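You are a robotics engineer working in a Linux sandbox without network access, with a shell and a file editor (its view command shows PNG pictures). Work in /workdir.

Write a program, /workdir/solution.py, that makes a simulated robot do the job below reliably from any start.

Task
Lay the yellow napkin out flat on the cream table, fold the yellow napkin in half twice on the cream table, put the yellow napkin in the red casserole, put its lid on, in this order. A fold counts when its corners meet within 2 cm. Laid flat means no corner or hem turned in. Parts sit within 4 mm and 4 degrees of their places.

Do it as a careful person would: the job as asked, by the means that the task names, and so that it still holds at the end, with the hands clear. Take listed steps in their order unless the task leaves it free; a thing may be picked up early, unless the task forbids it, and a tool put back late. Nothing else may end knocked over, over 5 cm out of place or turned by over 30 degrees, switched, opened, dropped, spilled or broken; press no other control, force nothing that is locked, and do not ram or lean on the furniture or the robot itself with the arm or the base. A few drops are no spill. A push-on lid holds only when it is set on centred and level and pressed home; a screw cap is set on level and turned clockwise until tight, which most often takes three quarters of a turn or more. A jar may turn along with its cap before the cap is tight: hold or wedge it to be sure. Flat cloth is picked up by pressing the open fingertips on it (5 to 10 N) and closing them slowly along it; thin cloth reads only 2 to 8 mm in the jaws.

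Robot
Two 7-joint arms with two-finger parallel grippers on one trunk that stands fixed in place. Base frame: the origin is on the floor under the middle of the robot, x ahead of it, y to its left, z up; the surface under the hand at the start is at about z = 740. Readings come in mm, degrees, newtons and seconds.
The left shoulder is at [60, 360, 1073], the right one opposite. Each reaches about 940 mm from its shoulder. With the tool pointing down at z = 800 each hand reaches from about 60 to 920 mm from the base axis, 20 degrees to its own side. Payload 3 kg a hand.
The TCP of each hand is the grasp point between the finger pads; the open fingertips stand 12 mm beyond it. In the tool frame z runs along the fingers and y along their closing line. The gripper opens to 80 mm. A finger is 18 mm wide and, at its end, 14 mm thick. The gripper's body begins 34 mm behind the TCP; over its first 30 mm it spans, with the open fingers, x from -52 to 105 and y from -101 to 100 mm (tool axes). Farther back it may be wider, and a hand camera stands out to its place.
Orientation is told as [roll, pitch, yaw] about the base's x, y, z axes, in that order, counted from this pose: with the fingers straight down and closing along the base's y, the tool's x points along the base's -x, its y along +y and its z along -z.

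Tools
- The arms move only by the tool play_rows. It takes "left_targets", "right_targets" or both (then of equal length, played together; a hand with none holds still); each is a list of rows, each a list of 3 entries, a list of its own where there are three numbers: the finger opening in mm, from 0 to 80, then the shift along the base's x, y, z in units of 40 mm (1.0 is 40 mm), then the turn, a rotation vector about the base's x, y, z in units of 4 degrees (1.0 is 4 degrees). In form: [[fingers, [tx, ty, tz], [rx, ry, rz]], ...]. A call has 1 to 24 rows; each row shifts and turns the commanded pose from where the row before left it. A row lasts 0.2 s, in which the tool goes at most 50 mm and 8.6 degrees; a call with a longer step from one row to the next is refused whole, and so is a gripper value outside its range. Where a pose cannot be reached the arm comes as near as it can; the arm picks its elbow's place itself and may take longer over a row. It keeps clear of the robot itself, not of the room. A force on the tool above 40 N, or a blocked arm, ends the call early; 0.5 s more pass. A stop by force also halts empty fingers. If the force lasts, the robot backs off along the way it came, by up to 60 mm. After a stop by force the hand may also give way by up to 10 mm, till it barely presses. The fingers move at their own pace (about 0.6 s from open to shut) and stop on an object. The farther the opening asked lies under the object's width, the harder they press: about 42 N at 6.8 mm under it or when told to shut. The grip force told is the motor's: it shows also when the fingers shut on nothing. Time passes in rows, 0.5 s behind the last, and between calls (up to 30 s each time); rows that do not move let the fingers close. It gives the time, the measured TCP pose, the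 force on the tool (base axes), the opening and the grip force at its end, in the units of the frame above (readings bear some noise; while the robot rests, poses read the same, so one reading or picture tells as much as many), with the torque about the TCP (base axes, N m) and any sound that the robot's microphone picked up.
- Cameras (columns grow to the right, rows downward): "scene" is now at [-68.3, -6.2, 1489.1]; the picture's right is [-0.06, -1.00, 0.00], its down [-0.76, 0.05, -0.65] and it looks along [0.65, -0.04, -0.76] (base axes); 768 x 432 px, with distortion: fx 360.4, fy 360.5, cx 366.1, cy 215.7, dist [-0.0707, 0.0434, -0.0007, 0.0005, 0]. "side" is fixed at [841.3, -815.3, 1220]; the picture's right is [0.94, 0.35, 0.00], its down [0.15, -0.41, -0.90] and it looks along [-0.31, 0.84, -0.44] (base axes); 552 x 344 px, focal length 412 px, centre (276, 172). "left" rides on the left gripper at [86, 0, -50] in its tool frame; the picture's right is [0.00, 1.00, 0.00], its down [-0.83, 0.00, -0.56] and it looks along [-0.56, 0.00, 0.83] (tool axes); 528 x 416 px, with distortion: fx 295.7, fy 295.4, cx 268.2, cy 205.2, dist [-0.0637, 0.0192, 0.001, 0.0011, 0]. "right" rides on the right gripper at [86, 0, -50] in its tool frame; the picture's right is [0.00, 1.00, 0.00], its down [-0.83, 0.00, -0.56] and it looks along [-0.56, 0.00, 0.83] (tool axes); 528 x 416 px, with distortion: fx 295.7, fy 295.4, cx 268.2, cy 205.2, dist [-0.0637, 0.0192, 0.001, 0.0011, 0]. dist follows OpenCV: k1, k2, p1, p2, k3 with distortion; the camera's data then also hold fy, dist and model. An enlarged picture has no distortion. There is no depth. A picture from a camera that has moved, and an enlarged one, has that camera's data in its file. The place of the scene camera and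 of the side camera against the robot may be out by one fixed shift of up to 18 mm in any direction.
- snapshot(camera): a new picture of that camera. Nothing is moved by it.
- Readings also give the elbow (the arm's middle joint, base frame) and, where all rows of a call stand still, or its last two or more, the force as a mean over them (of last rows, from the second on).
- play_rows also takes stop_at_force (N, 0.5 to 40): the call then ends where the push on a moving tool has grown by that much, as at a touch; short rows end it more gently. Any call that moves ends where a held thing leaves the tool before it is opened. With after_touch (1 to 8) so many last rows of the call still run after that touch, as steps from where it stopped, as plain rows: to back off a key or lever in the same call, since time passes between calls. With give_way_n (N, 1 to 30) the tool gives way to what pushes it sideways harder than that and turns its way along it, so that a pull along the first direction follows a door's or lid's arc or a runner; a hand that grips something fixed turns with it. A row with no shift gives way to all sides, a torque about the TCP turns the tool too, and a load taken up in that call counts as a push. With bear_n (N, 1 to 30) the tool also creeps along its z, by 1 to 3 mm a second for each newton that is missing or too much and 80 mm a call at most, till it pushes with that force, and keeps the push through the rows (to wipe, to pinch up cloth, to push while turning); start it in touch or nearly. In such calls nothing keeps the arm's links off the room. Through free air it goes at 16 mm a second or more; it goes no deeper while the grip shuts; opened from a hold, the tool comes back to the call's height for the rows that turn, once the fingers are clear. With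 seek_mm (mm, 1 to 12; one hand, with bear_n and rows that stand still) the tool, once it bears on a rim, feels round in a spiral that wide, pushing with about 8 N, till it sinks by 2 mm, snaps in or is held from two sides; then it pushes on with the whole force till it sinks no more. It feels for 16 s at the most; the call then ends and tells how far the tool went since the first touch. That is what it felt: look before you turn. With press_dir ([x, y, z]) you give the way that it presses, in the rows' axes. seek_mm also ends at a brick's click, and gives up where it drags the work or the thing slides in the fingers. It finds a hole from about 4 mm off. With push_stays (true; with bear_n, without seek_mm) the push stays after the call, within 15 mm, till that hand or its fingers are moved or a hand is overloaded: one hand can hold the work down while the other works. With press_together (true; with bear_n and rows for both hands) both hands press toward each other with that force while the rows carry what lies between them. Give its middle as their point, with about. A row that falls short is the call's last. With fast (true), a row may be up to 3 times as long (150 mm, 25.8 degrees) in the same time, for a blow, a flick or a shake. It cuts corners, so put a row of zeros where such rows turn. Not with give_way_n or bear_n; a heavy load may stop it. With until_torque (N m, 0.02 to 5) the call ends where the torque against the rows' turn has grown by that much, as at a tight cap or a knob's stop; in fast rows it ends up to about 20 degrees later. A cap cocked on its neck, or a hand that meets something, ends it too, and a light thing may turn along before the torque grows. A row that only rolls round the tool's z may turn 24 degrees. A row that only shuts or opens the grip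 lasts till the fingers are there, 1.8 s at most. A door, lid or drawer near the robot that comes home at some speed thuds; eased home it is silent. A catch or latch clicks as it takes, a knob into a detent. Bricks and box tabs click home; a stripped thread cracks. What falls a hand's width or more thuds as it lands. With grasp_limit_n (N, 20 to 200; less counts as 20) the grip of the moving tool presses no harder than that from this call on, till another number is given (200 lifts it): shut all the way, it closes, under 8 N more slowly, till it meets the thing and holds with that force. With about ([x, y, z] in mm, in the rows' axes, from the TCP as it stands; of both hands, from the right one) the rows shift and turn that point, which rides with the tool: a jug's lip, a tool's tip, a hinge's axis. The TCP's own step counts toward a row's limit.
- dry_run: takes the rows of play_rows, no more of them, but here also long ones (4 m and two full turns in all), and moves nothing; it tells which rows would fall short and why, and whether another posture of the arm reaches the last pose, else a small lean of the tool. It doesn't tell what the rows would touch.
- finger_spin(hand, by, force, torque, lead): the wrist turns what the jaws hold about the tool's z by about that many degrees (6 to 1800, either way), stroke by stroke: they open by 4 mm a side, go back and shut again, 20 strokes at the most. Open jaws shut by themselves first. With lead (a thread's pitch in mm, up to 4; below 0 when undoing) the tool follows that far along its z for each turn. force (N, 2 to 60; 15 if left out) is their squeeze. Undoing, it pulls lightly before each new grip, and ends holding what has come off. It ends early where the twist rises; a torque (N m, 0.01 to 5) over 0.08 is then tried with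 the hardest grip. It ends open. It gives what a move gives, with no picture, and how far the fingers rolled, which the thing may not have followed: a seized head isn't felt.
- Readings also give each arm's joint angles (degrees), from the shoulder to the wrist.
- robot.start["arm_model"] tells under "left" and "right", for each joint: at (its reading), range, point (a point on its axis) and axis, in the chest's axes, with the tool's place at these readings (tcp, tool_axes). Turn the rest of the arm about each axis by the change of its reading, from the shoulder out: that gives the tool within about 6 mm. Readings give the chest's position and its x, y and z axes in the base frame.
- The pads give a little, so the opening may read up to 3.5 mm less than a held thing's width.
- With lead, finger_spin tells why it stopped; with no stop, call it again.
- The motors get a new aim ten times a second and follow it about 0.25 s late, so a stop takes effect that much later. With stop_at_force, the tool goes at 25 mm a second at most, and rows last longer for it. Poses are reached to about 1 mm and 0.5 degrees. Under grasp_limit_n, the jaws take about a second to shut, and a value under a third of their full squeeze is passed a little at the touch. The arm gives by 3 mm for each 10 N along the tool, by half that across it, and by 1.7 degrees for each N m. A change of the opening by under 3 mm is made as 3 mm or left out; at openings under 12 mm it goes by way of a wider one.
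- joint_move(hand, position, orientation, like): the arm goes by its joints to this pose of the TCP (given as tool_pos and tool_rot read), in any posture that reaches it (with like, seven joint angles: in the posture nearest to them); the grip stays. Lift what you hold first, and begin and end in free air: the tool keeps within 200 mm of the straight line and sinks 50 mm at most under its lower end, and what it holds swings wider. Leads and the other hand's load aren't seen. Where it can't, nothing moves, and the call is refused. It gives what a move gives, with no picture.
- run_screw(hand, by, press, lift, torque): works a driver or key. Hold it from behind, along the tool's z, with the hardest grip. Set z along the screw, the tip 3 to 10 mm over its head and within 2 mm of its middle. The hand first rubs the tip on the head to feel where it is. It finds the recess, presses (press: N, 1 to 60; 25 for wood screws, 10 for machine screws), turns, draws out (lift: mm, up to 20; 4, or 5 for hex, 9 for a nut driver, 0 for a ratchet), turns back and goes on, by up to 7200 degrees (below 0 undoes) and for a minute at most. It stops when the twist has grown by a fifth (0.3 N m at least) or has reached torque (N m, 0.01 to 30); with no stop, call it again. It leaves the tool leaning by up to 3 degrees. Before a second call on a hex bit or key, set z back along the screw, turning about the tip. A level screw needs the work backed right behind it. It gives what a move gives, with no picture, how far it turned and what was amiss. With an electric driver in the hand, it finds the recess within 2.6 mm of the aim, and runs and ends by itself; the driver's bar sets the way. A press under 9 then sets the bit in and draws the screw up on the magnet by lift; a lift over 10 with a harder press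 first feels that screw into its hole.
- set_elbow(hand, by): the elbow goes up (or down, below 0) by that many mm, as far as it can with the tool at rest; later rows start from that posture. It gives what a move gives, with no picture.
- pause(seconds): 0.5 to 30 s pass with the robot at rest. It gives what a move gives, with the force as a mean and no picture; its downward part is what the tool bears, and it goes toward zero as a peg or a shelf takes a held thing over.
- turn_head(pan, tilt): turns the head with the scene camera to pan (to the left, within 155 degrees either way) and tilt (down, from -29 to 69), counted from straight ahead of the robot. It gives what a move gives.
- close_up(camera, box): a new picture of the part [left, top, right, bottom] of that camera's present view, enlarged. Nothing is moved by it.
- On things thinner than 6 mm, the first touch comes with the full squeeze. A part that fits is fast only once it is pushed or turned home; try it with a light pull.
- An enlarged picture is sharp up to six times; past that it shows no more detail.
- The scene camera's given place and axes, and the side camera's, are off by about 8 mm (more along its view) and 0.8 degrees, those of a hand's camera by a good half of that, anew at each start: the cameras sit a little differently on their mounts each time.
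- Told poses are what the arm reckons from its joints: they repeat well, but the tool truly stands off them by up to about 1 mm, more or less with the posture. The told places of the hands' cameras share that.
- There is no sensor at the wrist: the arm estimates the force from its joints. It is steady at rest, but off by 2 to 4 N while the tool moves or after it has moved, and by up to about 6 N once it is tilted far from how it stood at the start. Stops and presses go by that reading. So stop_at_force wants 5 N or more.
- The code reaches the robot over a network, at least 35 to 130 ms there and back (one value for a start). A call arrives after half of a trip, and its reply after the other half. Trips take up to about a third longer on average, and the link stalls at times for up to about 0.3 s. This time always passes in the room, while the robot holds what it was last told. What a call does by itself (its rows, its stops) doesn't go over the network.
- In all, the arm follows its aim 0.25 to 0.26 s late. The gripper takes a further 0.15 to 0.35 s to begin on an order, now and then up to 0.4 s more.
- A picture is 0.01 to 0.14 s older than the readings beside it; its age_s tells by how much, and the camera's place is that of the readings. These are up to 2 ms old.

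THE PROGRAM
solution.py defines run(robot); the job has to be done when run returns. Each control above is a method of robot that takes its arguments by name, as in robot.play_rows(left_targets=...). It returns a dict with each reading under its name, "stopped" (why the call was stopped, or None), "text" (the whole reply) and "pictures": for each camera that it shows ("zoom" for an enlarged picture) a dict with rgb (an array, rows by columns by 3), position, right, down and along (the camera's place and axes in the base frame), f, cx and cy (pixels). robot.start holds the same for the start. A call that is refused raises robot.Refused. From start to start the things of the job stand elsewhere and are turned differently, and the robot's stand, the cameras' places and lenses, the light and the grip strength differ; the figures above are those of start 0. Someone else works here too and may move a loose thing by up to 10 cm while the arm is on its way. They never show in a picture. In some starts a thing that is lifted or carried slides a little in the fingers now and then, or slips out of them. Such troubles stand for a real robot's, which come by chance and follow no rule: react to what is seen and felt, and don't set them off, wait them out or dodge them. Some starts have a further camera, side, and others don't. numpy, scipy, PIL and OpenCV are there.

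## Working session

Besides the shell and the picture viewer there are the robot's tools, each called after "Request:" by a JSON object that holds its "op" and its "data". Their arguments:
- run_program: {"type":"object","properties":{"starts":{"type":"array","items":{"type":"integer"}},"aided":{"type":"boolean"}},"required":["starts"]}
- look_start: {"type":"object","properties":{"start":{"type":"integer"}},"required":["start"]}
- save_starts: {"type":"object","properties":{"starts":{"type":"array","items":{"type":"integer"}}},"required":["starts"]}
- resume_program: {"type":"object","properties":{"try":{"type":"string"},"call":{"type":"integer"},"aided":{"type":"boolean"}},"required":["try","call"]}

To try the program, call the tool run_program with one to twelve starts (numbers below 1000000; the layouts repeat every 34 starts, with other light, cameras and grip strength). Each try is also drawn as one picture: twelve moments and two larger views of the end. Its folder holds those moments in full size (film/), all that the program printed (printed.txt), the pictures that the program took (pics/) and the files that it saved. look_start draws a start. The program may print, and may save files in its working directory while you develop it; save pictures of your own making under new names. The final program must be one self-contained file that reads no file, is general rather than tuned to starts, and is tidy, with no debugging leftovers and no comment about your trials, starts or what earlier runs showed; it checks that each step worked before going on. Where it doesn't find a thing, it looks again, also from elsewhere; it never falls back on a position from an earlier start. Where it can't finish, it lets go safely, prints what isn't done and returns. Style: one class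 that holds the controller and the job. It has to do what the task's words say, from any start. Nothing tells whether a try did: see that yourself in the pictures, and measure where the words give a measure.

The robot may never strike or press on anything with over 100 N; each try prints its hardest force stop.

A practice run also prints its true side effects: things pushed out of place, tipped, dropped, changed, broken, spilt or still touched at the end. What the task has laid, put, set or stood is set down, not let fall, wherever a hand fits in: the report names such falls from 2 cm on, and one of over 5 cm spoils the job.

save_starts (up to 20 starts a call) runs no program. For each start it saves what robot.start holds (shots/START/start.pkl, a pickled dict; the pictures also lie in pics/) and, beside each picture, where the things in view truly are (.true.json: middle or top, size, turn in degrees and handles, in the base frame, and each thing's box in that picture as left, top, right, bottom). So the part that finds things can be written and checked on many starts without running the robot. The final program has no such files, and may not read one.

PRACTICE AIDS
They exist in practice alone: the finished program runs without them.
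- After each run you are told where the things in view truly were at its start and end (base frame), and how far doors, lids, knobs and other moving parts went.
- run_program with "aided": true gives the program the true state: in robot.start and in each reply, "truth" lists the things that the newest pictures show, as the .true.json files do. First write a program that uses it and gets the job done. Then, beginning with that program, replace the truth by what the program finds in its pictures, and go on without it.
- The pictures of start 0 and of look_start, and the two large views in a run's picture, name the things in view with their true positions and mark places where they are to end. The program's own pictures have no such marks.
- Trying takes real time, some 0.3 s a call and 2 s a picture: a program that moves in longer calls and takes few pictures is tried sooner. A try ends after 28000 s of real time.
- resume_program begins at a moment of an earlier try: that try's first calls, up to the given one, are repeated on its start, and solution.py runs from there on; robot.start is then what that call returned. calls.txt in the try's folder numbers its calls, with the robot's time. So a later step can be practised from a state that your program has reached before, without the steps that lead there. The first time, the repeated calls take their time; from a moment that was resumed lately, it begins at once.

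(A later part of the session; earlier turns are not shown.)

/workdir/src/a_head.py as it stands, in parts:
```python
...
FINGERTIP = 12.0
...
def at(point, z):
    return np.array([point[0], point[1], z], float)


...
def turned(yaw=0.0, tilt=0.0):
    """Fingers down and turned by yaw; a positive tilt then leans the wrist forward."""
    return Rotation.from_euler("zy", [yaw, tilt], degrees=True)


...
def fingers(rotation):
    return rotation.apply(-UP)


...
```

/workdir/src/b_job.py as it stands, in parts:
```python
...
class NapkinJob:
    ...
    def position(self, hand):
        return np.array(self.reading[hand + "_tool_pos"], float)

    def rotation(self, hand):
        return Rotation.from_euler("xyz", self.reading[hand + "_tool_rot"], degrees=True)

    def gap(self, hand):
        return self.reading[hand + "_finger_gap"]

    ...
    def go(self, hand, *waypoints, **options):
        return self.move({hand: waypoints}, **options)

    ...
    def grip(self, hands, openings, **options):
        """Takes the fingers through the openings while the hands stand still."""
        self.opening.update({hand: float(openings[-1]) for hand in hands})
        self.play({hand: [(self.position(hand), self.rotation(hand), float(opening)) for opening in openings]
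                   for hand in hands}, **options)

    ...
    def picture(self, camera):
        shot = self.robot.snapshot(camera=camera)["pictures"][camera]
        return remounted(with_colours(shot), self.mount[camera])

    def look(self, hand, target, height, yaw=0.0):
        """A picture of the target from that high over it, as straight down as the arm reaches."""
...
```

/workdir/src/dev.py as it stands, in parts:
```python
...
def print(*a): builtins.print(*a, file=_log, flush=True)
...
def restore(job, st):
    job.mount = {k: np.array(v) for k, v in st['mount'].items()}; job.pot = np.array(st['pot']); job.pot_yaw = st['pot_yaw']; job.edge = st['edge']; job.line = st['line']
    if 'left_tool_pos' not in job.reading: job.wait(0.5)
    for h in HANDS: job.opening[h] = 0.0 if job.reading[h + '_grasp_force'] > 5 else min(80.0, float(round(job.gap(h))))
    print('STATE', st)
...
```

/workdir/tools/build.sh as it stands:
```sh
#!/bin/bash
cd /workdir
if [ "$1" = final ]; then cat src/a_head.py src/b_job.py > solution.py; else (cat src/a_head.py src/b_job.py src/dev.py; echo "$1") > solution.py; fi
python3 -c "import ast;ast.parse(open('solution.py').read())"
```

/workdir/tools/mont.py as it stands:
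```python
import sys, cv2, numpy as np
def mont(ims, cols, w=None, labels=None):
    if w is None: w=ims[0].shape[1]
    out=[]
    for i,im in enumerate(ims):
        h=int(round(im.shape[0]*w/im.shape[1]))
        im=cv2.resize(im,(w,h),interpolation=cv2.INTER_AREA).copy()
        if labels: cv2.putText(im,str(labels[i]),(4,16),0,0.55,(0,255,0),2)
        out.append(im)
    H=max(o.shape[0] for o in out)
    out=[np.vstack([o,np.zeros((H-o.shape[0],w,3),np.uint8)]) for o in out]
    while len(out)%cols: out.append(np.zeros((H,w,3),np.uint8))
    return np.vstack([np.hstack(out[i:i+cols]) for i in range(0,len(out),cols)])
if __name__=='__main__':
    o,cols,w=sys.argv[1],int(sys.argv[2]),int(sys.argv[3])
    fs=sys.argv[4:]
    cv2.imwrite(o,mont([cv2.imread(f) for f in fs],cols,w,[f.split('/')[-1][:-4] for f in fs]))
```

View /workdir/view/m0.png

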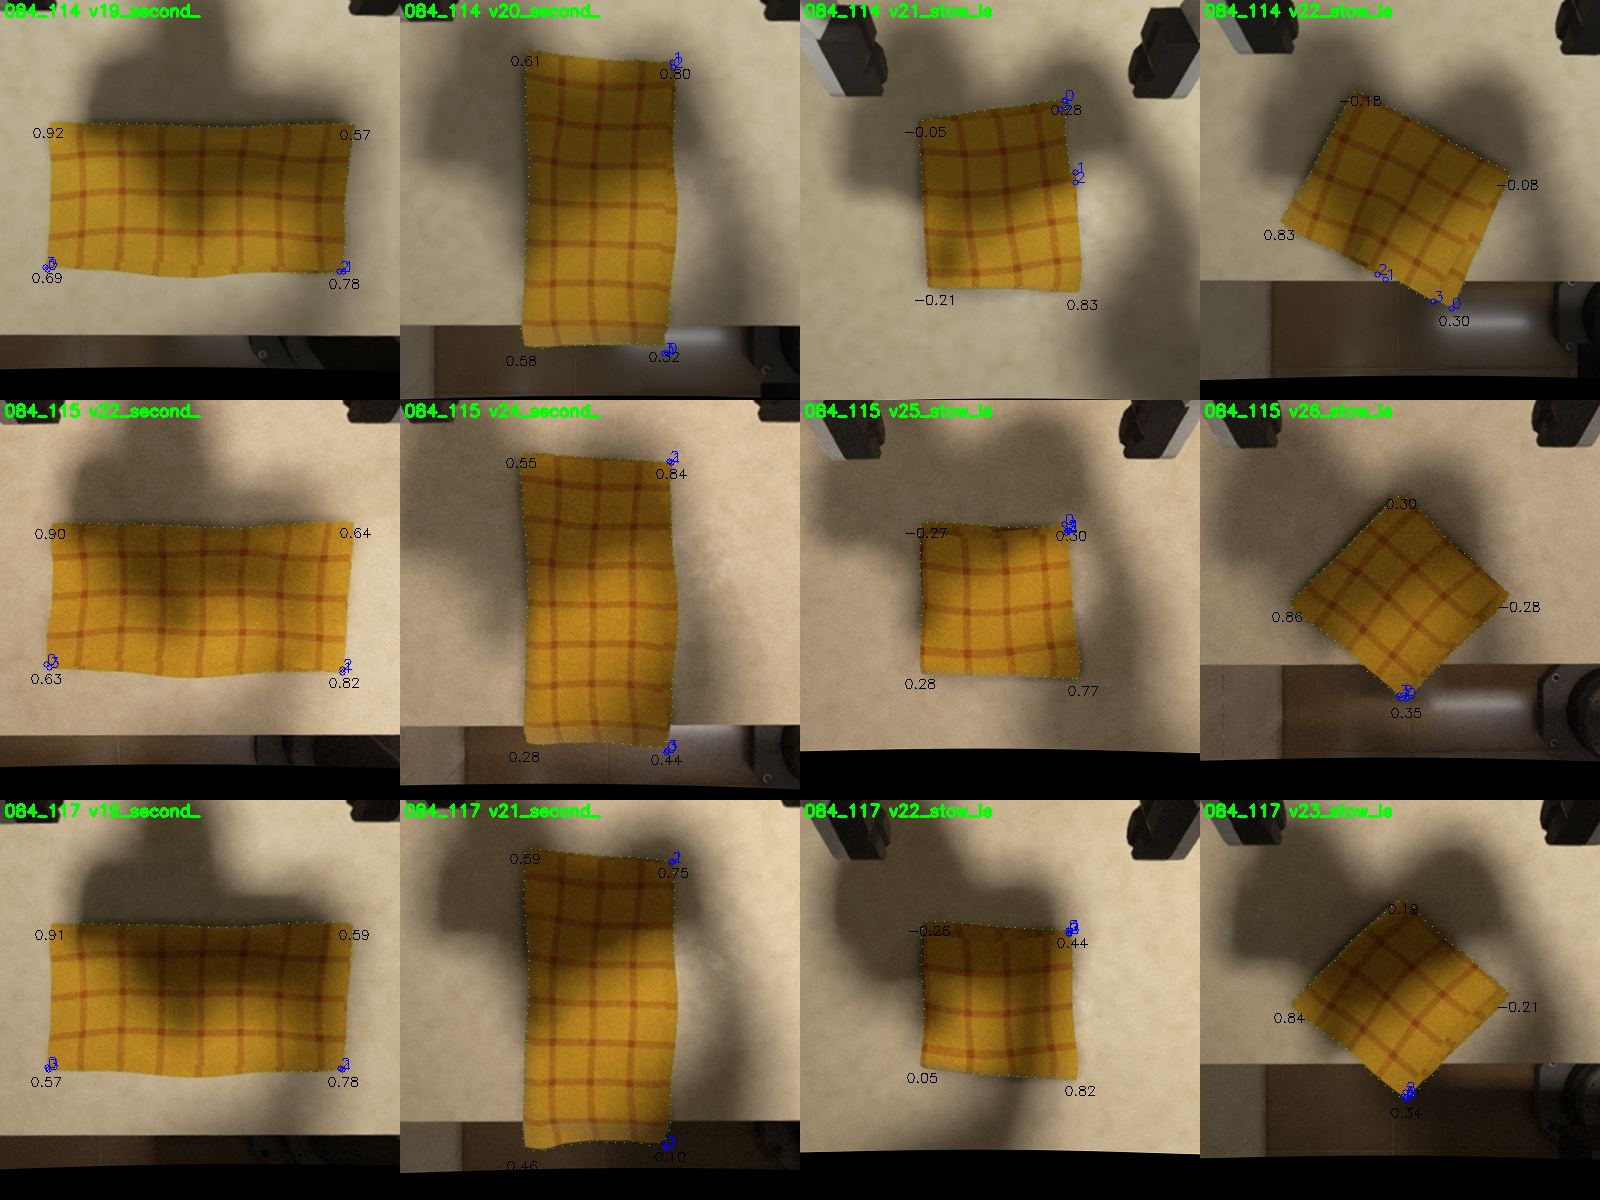

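```bash
cd /workdir && cat > tools/st.sh <<'E'
#!/bin/bash
grep -m1 '^STATE' /workdir/runs/$1/log.txt | cut -c7-
E
chmod +x tools/st.sh; tools/build.sh "def DEV(job):
    restore(job, $(tools/st.sh 084_start114))
    def P(): job.picture('left'); print(job.position('left'), job.gap('left'))
    P()
    here = job.position('left')
    job.go('left', (None, None, 16), (None,)); P()
    job.go('left', (here + [20, 0, 2.5],), step=12); P()
    job.go('left', (here + [40, 0, 5],), step=12); P()
    job.go('left', (here + [45, 0, 60],), step=12); P()
    job.go('left', (here + [45, 0, 120],), step=38); P()
"
```

```text
(no output)
```

Request:
{"op": "resume_program", "data": {"try": "084_start114", "call": 102, "aided": true}}

```text
start 114: the program ran to its end; ended at 238 s after 11 calls; force stops 0; side effects: none; picture: runs/085_start114/film.png
truly, at the start (base frame, mm): yellow napkin middle [650.0, -231.0, 746.0], its own corners [[575.0, -235.0, 741.0], [475.0, -328.0, 742.0], [660.0, -168.0, 743.0], [842.0, -163.0, 750.0]], 52% lying open; cream table top [647.0, 395.0, 740.0], turned -90.0 degrees; hot box top [415.0, 30.0, 748.0], turned -90.0 degrees; red casserole lid middle [721.0, 108.0, 763.0], turned -87.0 degrees; red casserole middle [415.0, 30.0, 775.0], turned -90.0 degrees
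truly, at the end (base frame, mm): yellow napkin middle [483.0, 681.0, 744.0], its own corners [[590.0, 614.0, 741.0], [519.0, 609.0, 742.0], [510.0, 609.0, 741.0], [583.0, 621.0, 742.0]], 32% lying open; cream table top [647.0, 395.0, 740.0], turned -90.0 degrees; hot box top [415.0, 30.0, 748.0], turned -90.0 degrees; red casserole lid middle [721.0, 108.0, 763.0], turned -87.0 degrees
```

```bash
cd /workdir; cat runs/085*/log.txt | cut -c1-170; python3 tools/pv.py 3 0 runs/085*/v*
```

```text
STATE {'mount': {'left': [2.242, -3.948, -0.62, -0.046, -0.083, -0.235], 'right': [1.614, 3.42, -9.119, 0.053, -0.449, 0.133], 'scene': [0.0, 0.0, 0.0, 0.0, 0.0, 0.0]}, '
  pic 1 call 1 P open 0.27 top 779 pair 6 all 35 oc [[503, 606, 771], [514, 610, 743], [509, 609, 741], [500, 610, 775]]
[482.9 669.  770.6] 2.1
  pic 2 call 3 P open 0.27 top 775 pair 8 all 24 oc [[507, 604, 764], [516, 611, 744], [509, 609, 741], [504, 607, 764]]
[483.4 667.8 770.4] 16.2
  pic 3 call 5 P open 0.27 top 777 pair 9 all 21 oc [[522, 609, 758], [516, 610, 744], [510, 609, 741], [514, 609, 755]]
[502.5 670.1 774. ] 16.2
  pic 4 call 7 P open 0.28 top 778 pair 10 all 37 oc [[542, 607, 760], [518, 611, 746], [510, 609, 741], [534, 607, 757]]
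[523.  668.6 774.7] 16.2
  pic 5 call 9 P open 0.26 top 834 pair 11 all 93 oc [[570, 621, 811], [519, 611, 744], [510, 609, 741], [561, 620, 805]]
[528.2 668.6 830.8] 16.2
  pic 6 call 11 P open 0.32 top 769 pair 10 all 80 oc [[590, 614, 741], [519, 609, 742], [510, 609, 741], [583, 621, 742]]
[528.3 669.5 891. ] 16.2
```

View /workdir/view/m0.png

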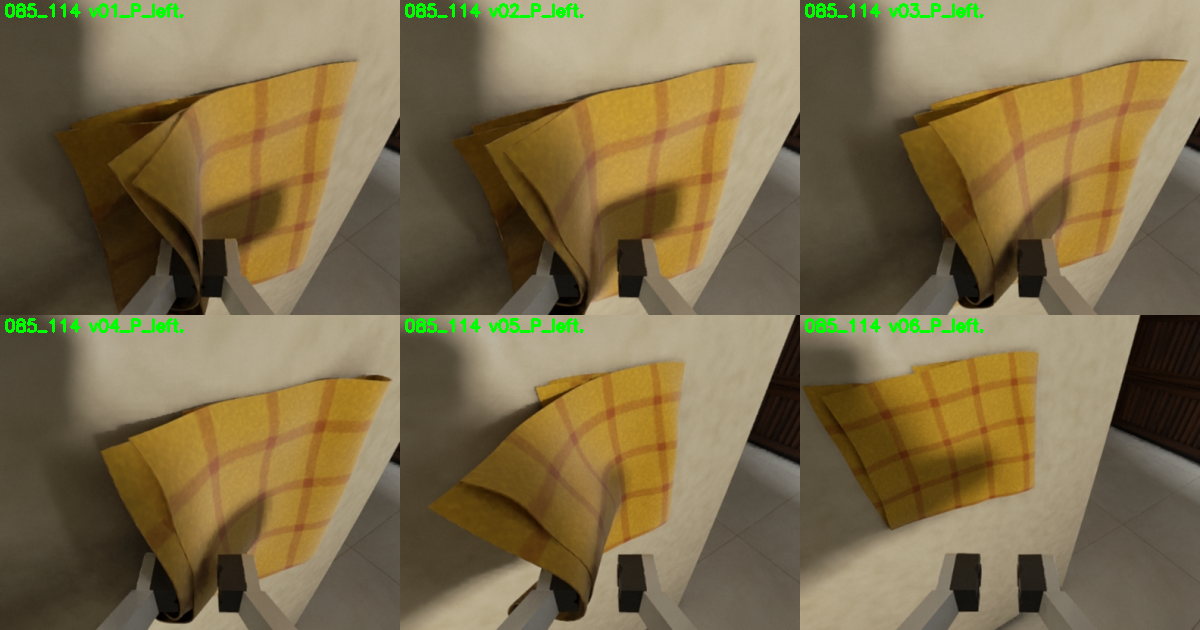

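```bash
cd /workdir && tools/build.sh "def DEV(job):
    restore(job, $(tools/st.sh 084_start114))
    def P(): job.picture('left'); print(job.position('left'), job.gap('left'), job.reading['left_force'])
    tip = job.position('left') + FINGERTIP * fingers(job.rotation('left'))
    def pose(tilt, z, opening):
        r = turned(90, tilt)
        return at(tip, z) - FINGERTIP * fingers(r) - np.cross(fingers(r), heading(90)) * -opening / 2, r, opening
    print(pose(-10, 745, 50)[0], pose(-10, 745, 0)[0])
    job.go('left', pose(0, 754, 0), pose(-10, 745.5, 0), step=8); P()
    job.go('left', pose(-10, 745.5, 15), pose(-10, 745.5, 30), pose(-10, 745.5, 45), pose(-10, 745.5, 60), step=12); P()
    here = job.position('left')
    job.go('left', (here + [0, 0, 60],), step=12); P()
    job.go('left', (here + [0, 0, 120],), step=38); P()
"
```

```text
(no output)
```

Request:
{"op": "resume_program", "data": {"try": "084_start114", "call": 102, "aided": true}}

```text
start 114: the program ran to its end; ended at 235 s after 3 calls; force stops 1, the hardest at 40 N; side effects: chapati cloth is still touched; picture: runs/086_start114/film.png
truly, at the start (base frame, mm): yellow napkin middle [650.0, -231.0, 746.0], its own corners [[575.0, -235.0, 741.0], [475.0, -328.0, 742.0], [660.0, -168.0, 743.0], [842.0, -163.0, 750.0]], 52% lying open; cream table top [647.0, 395.0, 740.0], turned -90.0 degrees; hot box top [415.0, 30.0, 748.0], turned -90.0 degrees; red casserole lid middle [721.0, 108.0, 763.0], turned -87.0 degrees; red casserole middle [415.0, 30.0, 775.0], turned -90.0 degrees
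truly, at the end (base frame, mm): yellow napkin middle [445.0, 677.0, 745.0], its own corners [[508.0, 605.0, 761.0], [516.0, 610.0, 745.0], [509.0, 608.0, 741.0], [505.0, 607.0, 762.0]], 27% lying open; cream table top [647.0, 395.0, 740.0], turned -90.0 degrees; hot box top [415.0, 30.0, 748.0], turned -90.0 degrees; red casserole lid middle [721.0, 108.0, 763.0], turned -87.0 degrees
```

```bash
cd /workdir; cat runs/086*/log.txt | cut -c1-170 | tail -n +2; python3 tools/pv.py 4 0 runs/086*/v*
```

```text
[499.4 669.  761.2] [474.8 669.  756.8]
  pic 1 call 2 P open 0.27 top 782 pair 8 all 48 oc [[493, 609, 779], [519, 611, 745], [512, 609, 741], [489, 615, 782]]
[474.6 670.1 764. ] 2.1 [-1.9, -0.4, 15.0]
STOP 3 234 stopped in row 3 (left hand): the force on the tool passed its limit at 40 N (the readings are from after the stop); the commanded pose is now the mea
EXC ^^^^^^^^^^^^^^^^^^^^^^^^^^^^^^^^^^^^^^^^^^^^^^^^^^^^^^^^^^^^^^^^^^^^^
  File "solution.py", line 465, in go
    return self.move({hand: waypoints}, **options)
           ~~~~~~~~~^^^^^^^^^^^^^^^^^^^^^^^^^^^^^^
  File "solution.py", line 462, in move
    return self.play(poses, **options)
           ~~~~~~~~~^^^^^^^^^^^^^^^^^^
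  File "solution.py", line 437, in play
    raise RuntimeError(stop or "a pose was out of reach")
RuntimeError: stopped in row 3 (left hand): the force on the tool passed its limit at 40 N (the readings are from after the stop); the commanded pose is now the measured 
```

View /workdir/view/m0.png

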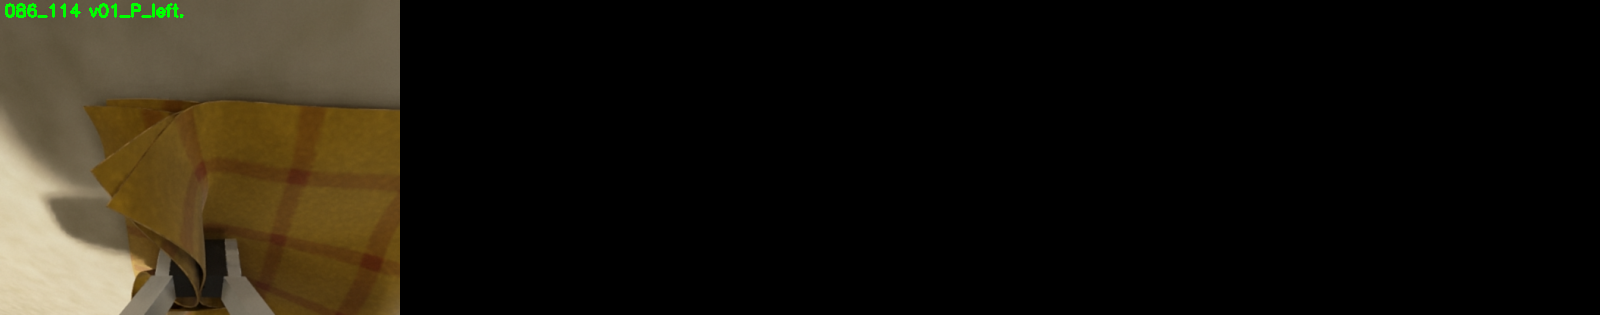

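```bash
cd /workdir && cat > /tmp/rel.py <<'E'
def DEV(job):
    restore(job, STATE)
    def P(): job.picture('left'); print(job.position('left'), job.gap('left'), job.reading['left_force'])
    tip = job.position('left') + FINGERTIP * fingers(job.rotation('left'))
    r = turned(90, TILT)
    job.go('left', (at(tip, 759) - FINGERTIP * fingers(r), r), step=8); P()
    o = dict(bear_n=4) if BEAR else {}
    if BEAR: job.grip(['left'], [0] * 3, **o); P()
    here = job.position('left')
    job.go('left', *[(here + r.apply([0, -g / 2, 0]), None, g) for g in (14, 28, 42, 56)], (None,), step=12, **o); P()
    here = job.position('left')
    job.go('left', (here + [0, 0, 60],), step=12); P()
    job.look('left', np.array([440, 680, 742.]), 280)
E
tools/build.sh "STATE=$(tools/st.sh 084_start114); TILT=-10; BEAR=1
$(cat /tmp/rel.py)"
```

```text
(no output)
```

Request:
{"op": "resume_program", "data": {"try": "084_start114", "call": 102, "aided": true}}

```text
start 114: the program ran to its end; ended at 242 s after 10 calls; force stops 0; side effects: none; picture: runs/087_start114/film.png
truly, at the start (base frame, mm): yellow napkin middle [650.0, -231.0, 746.0], its own corners [[575.0, -235.0, 741.0], [475.0, -328.0, 742.0], [660.0, -168.0, 743.0], [842.0, -163.0, 750.0]], 52% lying open; cream table top [647.0, 395.0, 740.0], turned -90.0 degrees; hot box top [415.0, 30.0, 748.0], turned -90.0 degrees; red casserole lid middle [721.0, 108.0, 763.0], turned -87.0 degrees; red casserole middle [415.0, 30.0, 775.0], turned -90.0 degrees
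truly, at the end (base frame, mm): yellow napkin middle [450.0, 678.0, 744.0], its own corners [[523.0, 605.0, 742.0], [519.0, 609.0, 742.0], [512.0, 609.0, 741.0], [519.0, 608.0, 744.0]], 28% lying open; cream table top [647.0, 395.0, 740.0], turned -90.0 degrees; hot box top [415.0, 30.0, 748.0], turned -90.0 degrees; red casserole lid middle [721.0, 108.0, 763.0], turned -87.0 degrees
```

```bash
cd /workdir && tools/build.sh "STATE=$(tools/st.sh 084_start114); TILT=-10; BEAR=0
$(cat /tmp/rel.py)"
```

```text
(no output)
```

Request:
{"op": "resume_program", "data": {"try": "084_start114", "call": 102, "aided": true}}

```text
start 114: the program ran to its end; ended at 241 s after 8 calls; force stops 0; side effects: none; picture: runs/088_start114/film.png
truly, at the start (base frame, mm): yellow napkin middle [650.0, -231.0, 746.0], its own corners [[575.0, -235.0, 741.0], [475.0, -328.0, 742.0], [660.0, -168.0, 743.0], [842.0, -163.0, 750.0]], 52% lying open; cream table top [647.0, 395.0, 740.0], turned -90.0 degrees; hot box top [415.0, 30.0, 748.0], turned -90.0 degrees; red casserole lid middle [721.0, 108.0, 763.0], turned -87.0 degrees; red casserole middle [415.0, 30.0, 775.0], turned -90.0 degrees
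truly, at the end (base frame, mm): yellow napkin middle [448.0, 678.0, 744.0], its own corners [[519.0, 603.0, 742.0], [518.0, 608.0, 742.0], [510.0, 609.0, 741.0], [516.0, 607.0, 744.0]], 27% lying open; cream table top [647.0, 395.0, 740.0], turned -90.0 degrees; hot box top [415.0, 30.0, 748.0], turned -90.0 degrees; red casserole lid middle [721.0, 108.0, 763.0], turned -87.0 degrees
```

```bash
cd /workdir; for r in 087 088; do cat runs/$r*/log.txt | cut -c1-170 | tail -n +2; done; python3 tools/pv.py 5 0 runs/087*/v* runs/088*/v*
```

```text
  pic 1 call 2 P open 0.27 top 786 pair 7 all 53 oc [[489, 606, 784], [516, 609, 743], [510, 609, 741], [485, 611, 786]]
[475.7 668.3 770.5] 2.1 [2.4, -0.7, 0.3]
  pic 2 call 4 P open 0.27 top 784 pair 8 all 50 oc [[490, 607, 781], [517, 610, 744], [510, 609, 741], [487, 611, 784]]
[475.8 668.7 767.3] 2.1 [2.3, -0.7, 2.4]
  pic 3 call 6 P open 0.28 top 771 pair 7 all 12 oc [[523, 605, 742], [519, 609, 742], [512, 609, 741], [519, 608, 744]]
[504.  667.9 769.8] 55.5 [-0.2, 0.3, 0.4]
  pic 4 call 8 P open 0.28 top 771 pair 7 all 12 oc [[523, 605, 742], [519, 609, 742], [512, 609, 741], [519, 608, 744]]
[503.9 668.  829.9] 55.5 [-2.6, -0.2, 0.1]
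  pic 5 call 10 DEV open 0.28 top 771 pair 7 all 12 oc [[523, 605, 742], [519, 609, 742], [512, 609, 741], [519, 608, 744]]
  pic 1 call 2 P open 0.27 top 786 pair 7 all 53 oc [[489, 606, 784], [516, 609, 743], [510, 609, 741], [485, 611, 786]]
[475.7 668.3 770.5] 2.1 [2.4, -0.7, 0.3]
  pic 2 call 4 P open 0.27 top 771 pair 7 all 11 oc [[519, 603, 742], [518, 608, 742], [510, 609, 741], [516, 607, 744]]
[502.7 668.  774.9] 55.5 [-1.8, 0.3, 0.8]
  pic 3 call 6 P open 0.27 top 771 pair 7 all 11 oc [[519, 603, 742], [518, 608, 742], [510, 609, 741], [516, 607, 744]]
[503.2 668.4 835.1] 55.5 [-1.0, -2.3, -0.4]
  pic 4 call 8 DEV open 0.27 top 771 pair 7 all 11 oc [[519, 603, 742], [518, 608, 742], [510, 609, 741], [516, 607, 744]]
```

View /workdir/view/m0.png

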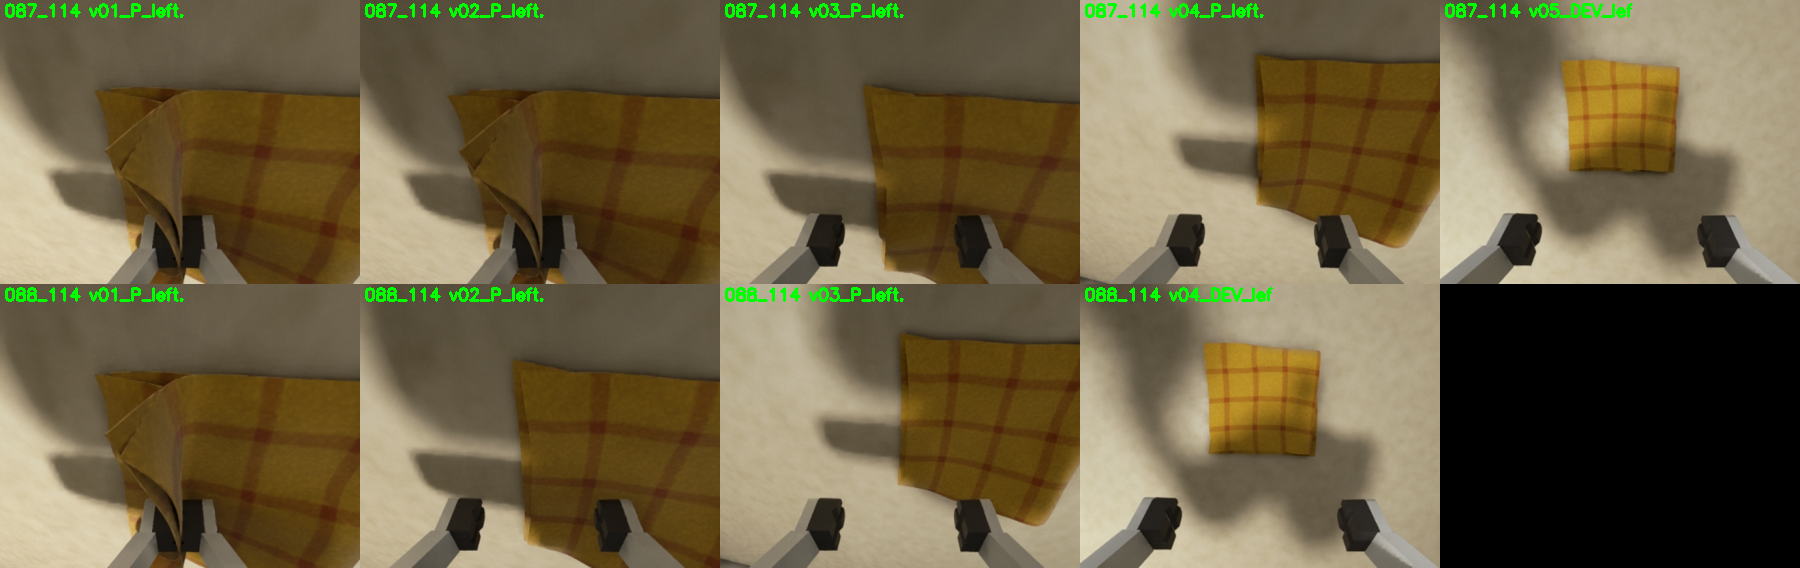

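```bash
cd /workdir && grep -h "FAIL" runs/0[5-8]*/log.txt | sed 's/[0-9]\+ [0-9]\+ Run/Run/' | sort | uniq -c | sort -rn | head -30; grep -l "does not hold" runs/0[5-8]*/log.txt; grep -c . runs/*/printed.txt | grep -v ":0" | wc -l; ls runs | wc -l; grep -h "STOP" runs/*/log.txt | sed 's/[0-9]\+/N/g' | cut -c1-110 | sort | uniq -c | sort -rn | head
```

```text
     14 FAIL first_fold RuntimeError('the napkin does not lie flat')
     11 FAIL spread RuntimeError('a pose was out of reach')
      4 FAIL lay_flat RuntimeError('no second corner came free')
      3 FAIL lay_down RuntimeError('a pose was out of reach')
      2 FAIL take_overhang RuntimeError('the left hand does not hold the napkin')
      2 FAIL take_hanging_tip RuntimeError("the hanging napkin's tip could not be taken")
      2 FAIL pinch RuntimeError('stopped in row 1 (right hand): the held thing left the tool; the commanded pose is now the measured one')
      2 FAIL lay_triangle RuntimeError('stopped in row 5 (left hand): the held thing left the tool; the commanded pose is now the measured one')
      2 FAIL lay_triangle RuntimeError('stopped in row 4 (left hand): the held thing left the tool; the commanded pose is now the measured one')
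      2 FAIL lay_triangle RuntimeError('stopped in row 4 (left hand): the force on the tool passed its limit at 47 N (the readings are from after the stop); the commanded pose is now the
      2 FAIL lay_flat RuntimeError('the napkin did not hang open')
      1 FAIL spread RuntimeError('stopped in row 3 (left hand): the arm was blocked (arm near the other arm); the commanded pose is now the measured one')
      1 FAIL pull_taut RuntimeError('the left hand does not hold the napkin')
      1 FAIL pinch RuntimeError('stopped in row 1 (left hand): the held thing left the tool; the commanded pose is now the measured one')
      1 FAIL lay_triangle RuntimeError('stopped in row 4 (right hand): the held thing left the tool; the commanded pose is now the measured one')
      1 FAIL lay_triangle RuntimeError('stopped in row 4 (left hand): the force on the tool passed its limit at 52 N (the readings are from after the stop); the commanded pose is now the
      1 FAIL lay_triangle RuntimeError('stopped in row 4 (left hand): the force on the tool passed its limit at 40 N (the readings are from after the stop); the commanded pose is now the
      1 FAIL lay_triangle RuntimeError('stopped in row 3 (right hand): the held thing left the tool; the commanded pose is now the measured one')
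      1 FAIL draw_in RuntimeError('stopped in row 3 (left hand): the force on the tool passed its limit at 40 N (the readings are from after the stop); the commanded pose is now the
      1 FAIL draw_in RuntimeError('stopped in row 2 (left hand): the force on the tool passed its limit at 40 N (the readings are from after the stop); the commanded pose is now the
      1 FAIL draw_in RuntimeError('stopped in row 1 (left hand): the force on the tool passed its limit at 40 N (the readings are from after the stop); the commanded pose is now the
runs/071_start103/log.txt
runs/071_start104/log.txt
runs/072_start101/log.txt
16
232
     34 STOP stopped in row N (left hand): the force on the tool changed by as much as was asked; the commanded pose n
     13 STOP stopped in row N (left hand): the force on the tool passed its limit at N N (the readings are from after 
     10 STOP N N stopped in row N (left hand): the force on the tool passed its limit at N N (the readings are from af
      8 STOP N stopped in row N (left hand): the force on the tool passed its limit at N N (the readings are from afte
      8 STOP N N stopped in row N (left hand): the held thing left the tool; the commanded pose is now the measured on
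      6 STOP N N stopped in row N (right hand): the held thing left the tool; the commanded pose is now the measured o
      5 STOP stopped in row N (left hand): the arm was blocked (arm near the robot's body); the commanded pose is now 
      5 STOP stopped in row N (left hand): the arm was blocked (arm near the other arm); the commanded pose is now the
      4 STOP stopped in row N (left hand): the held thing left the tool; the commanded pose is now the measured one
      4 STOP
```

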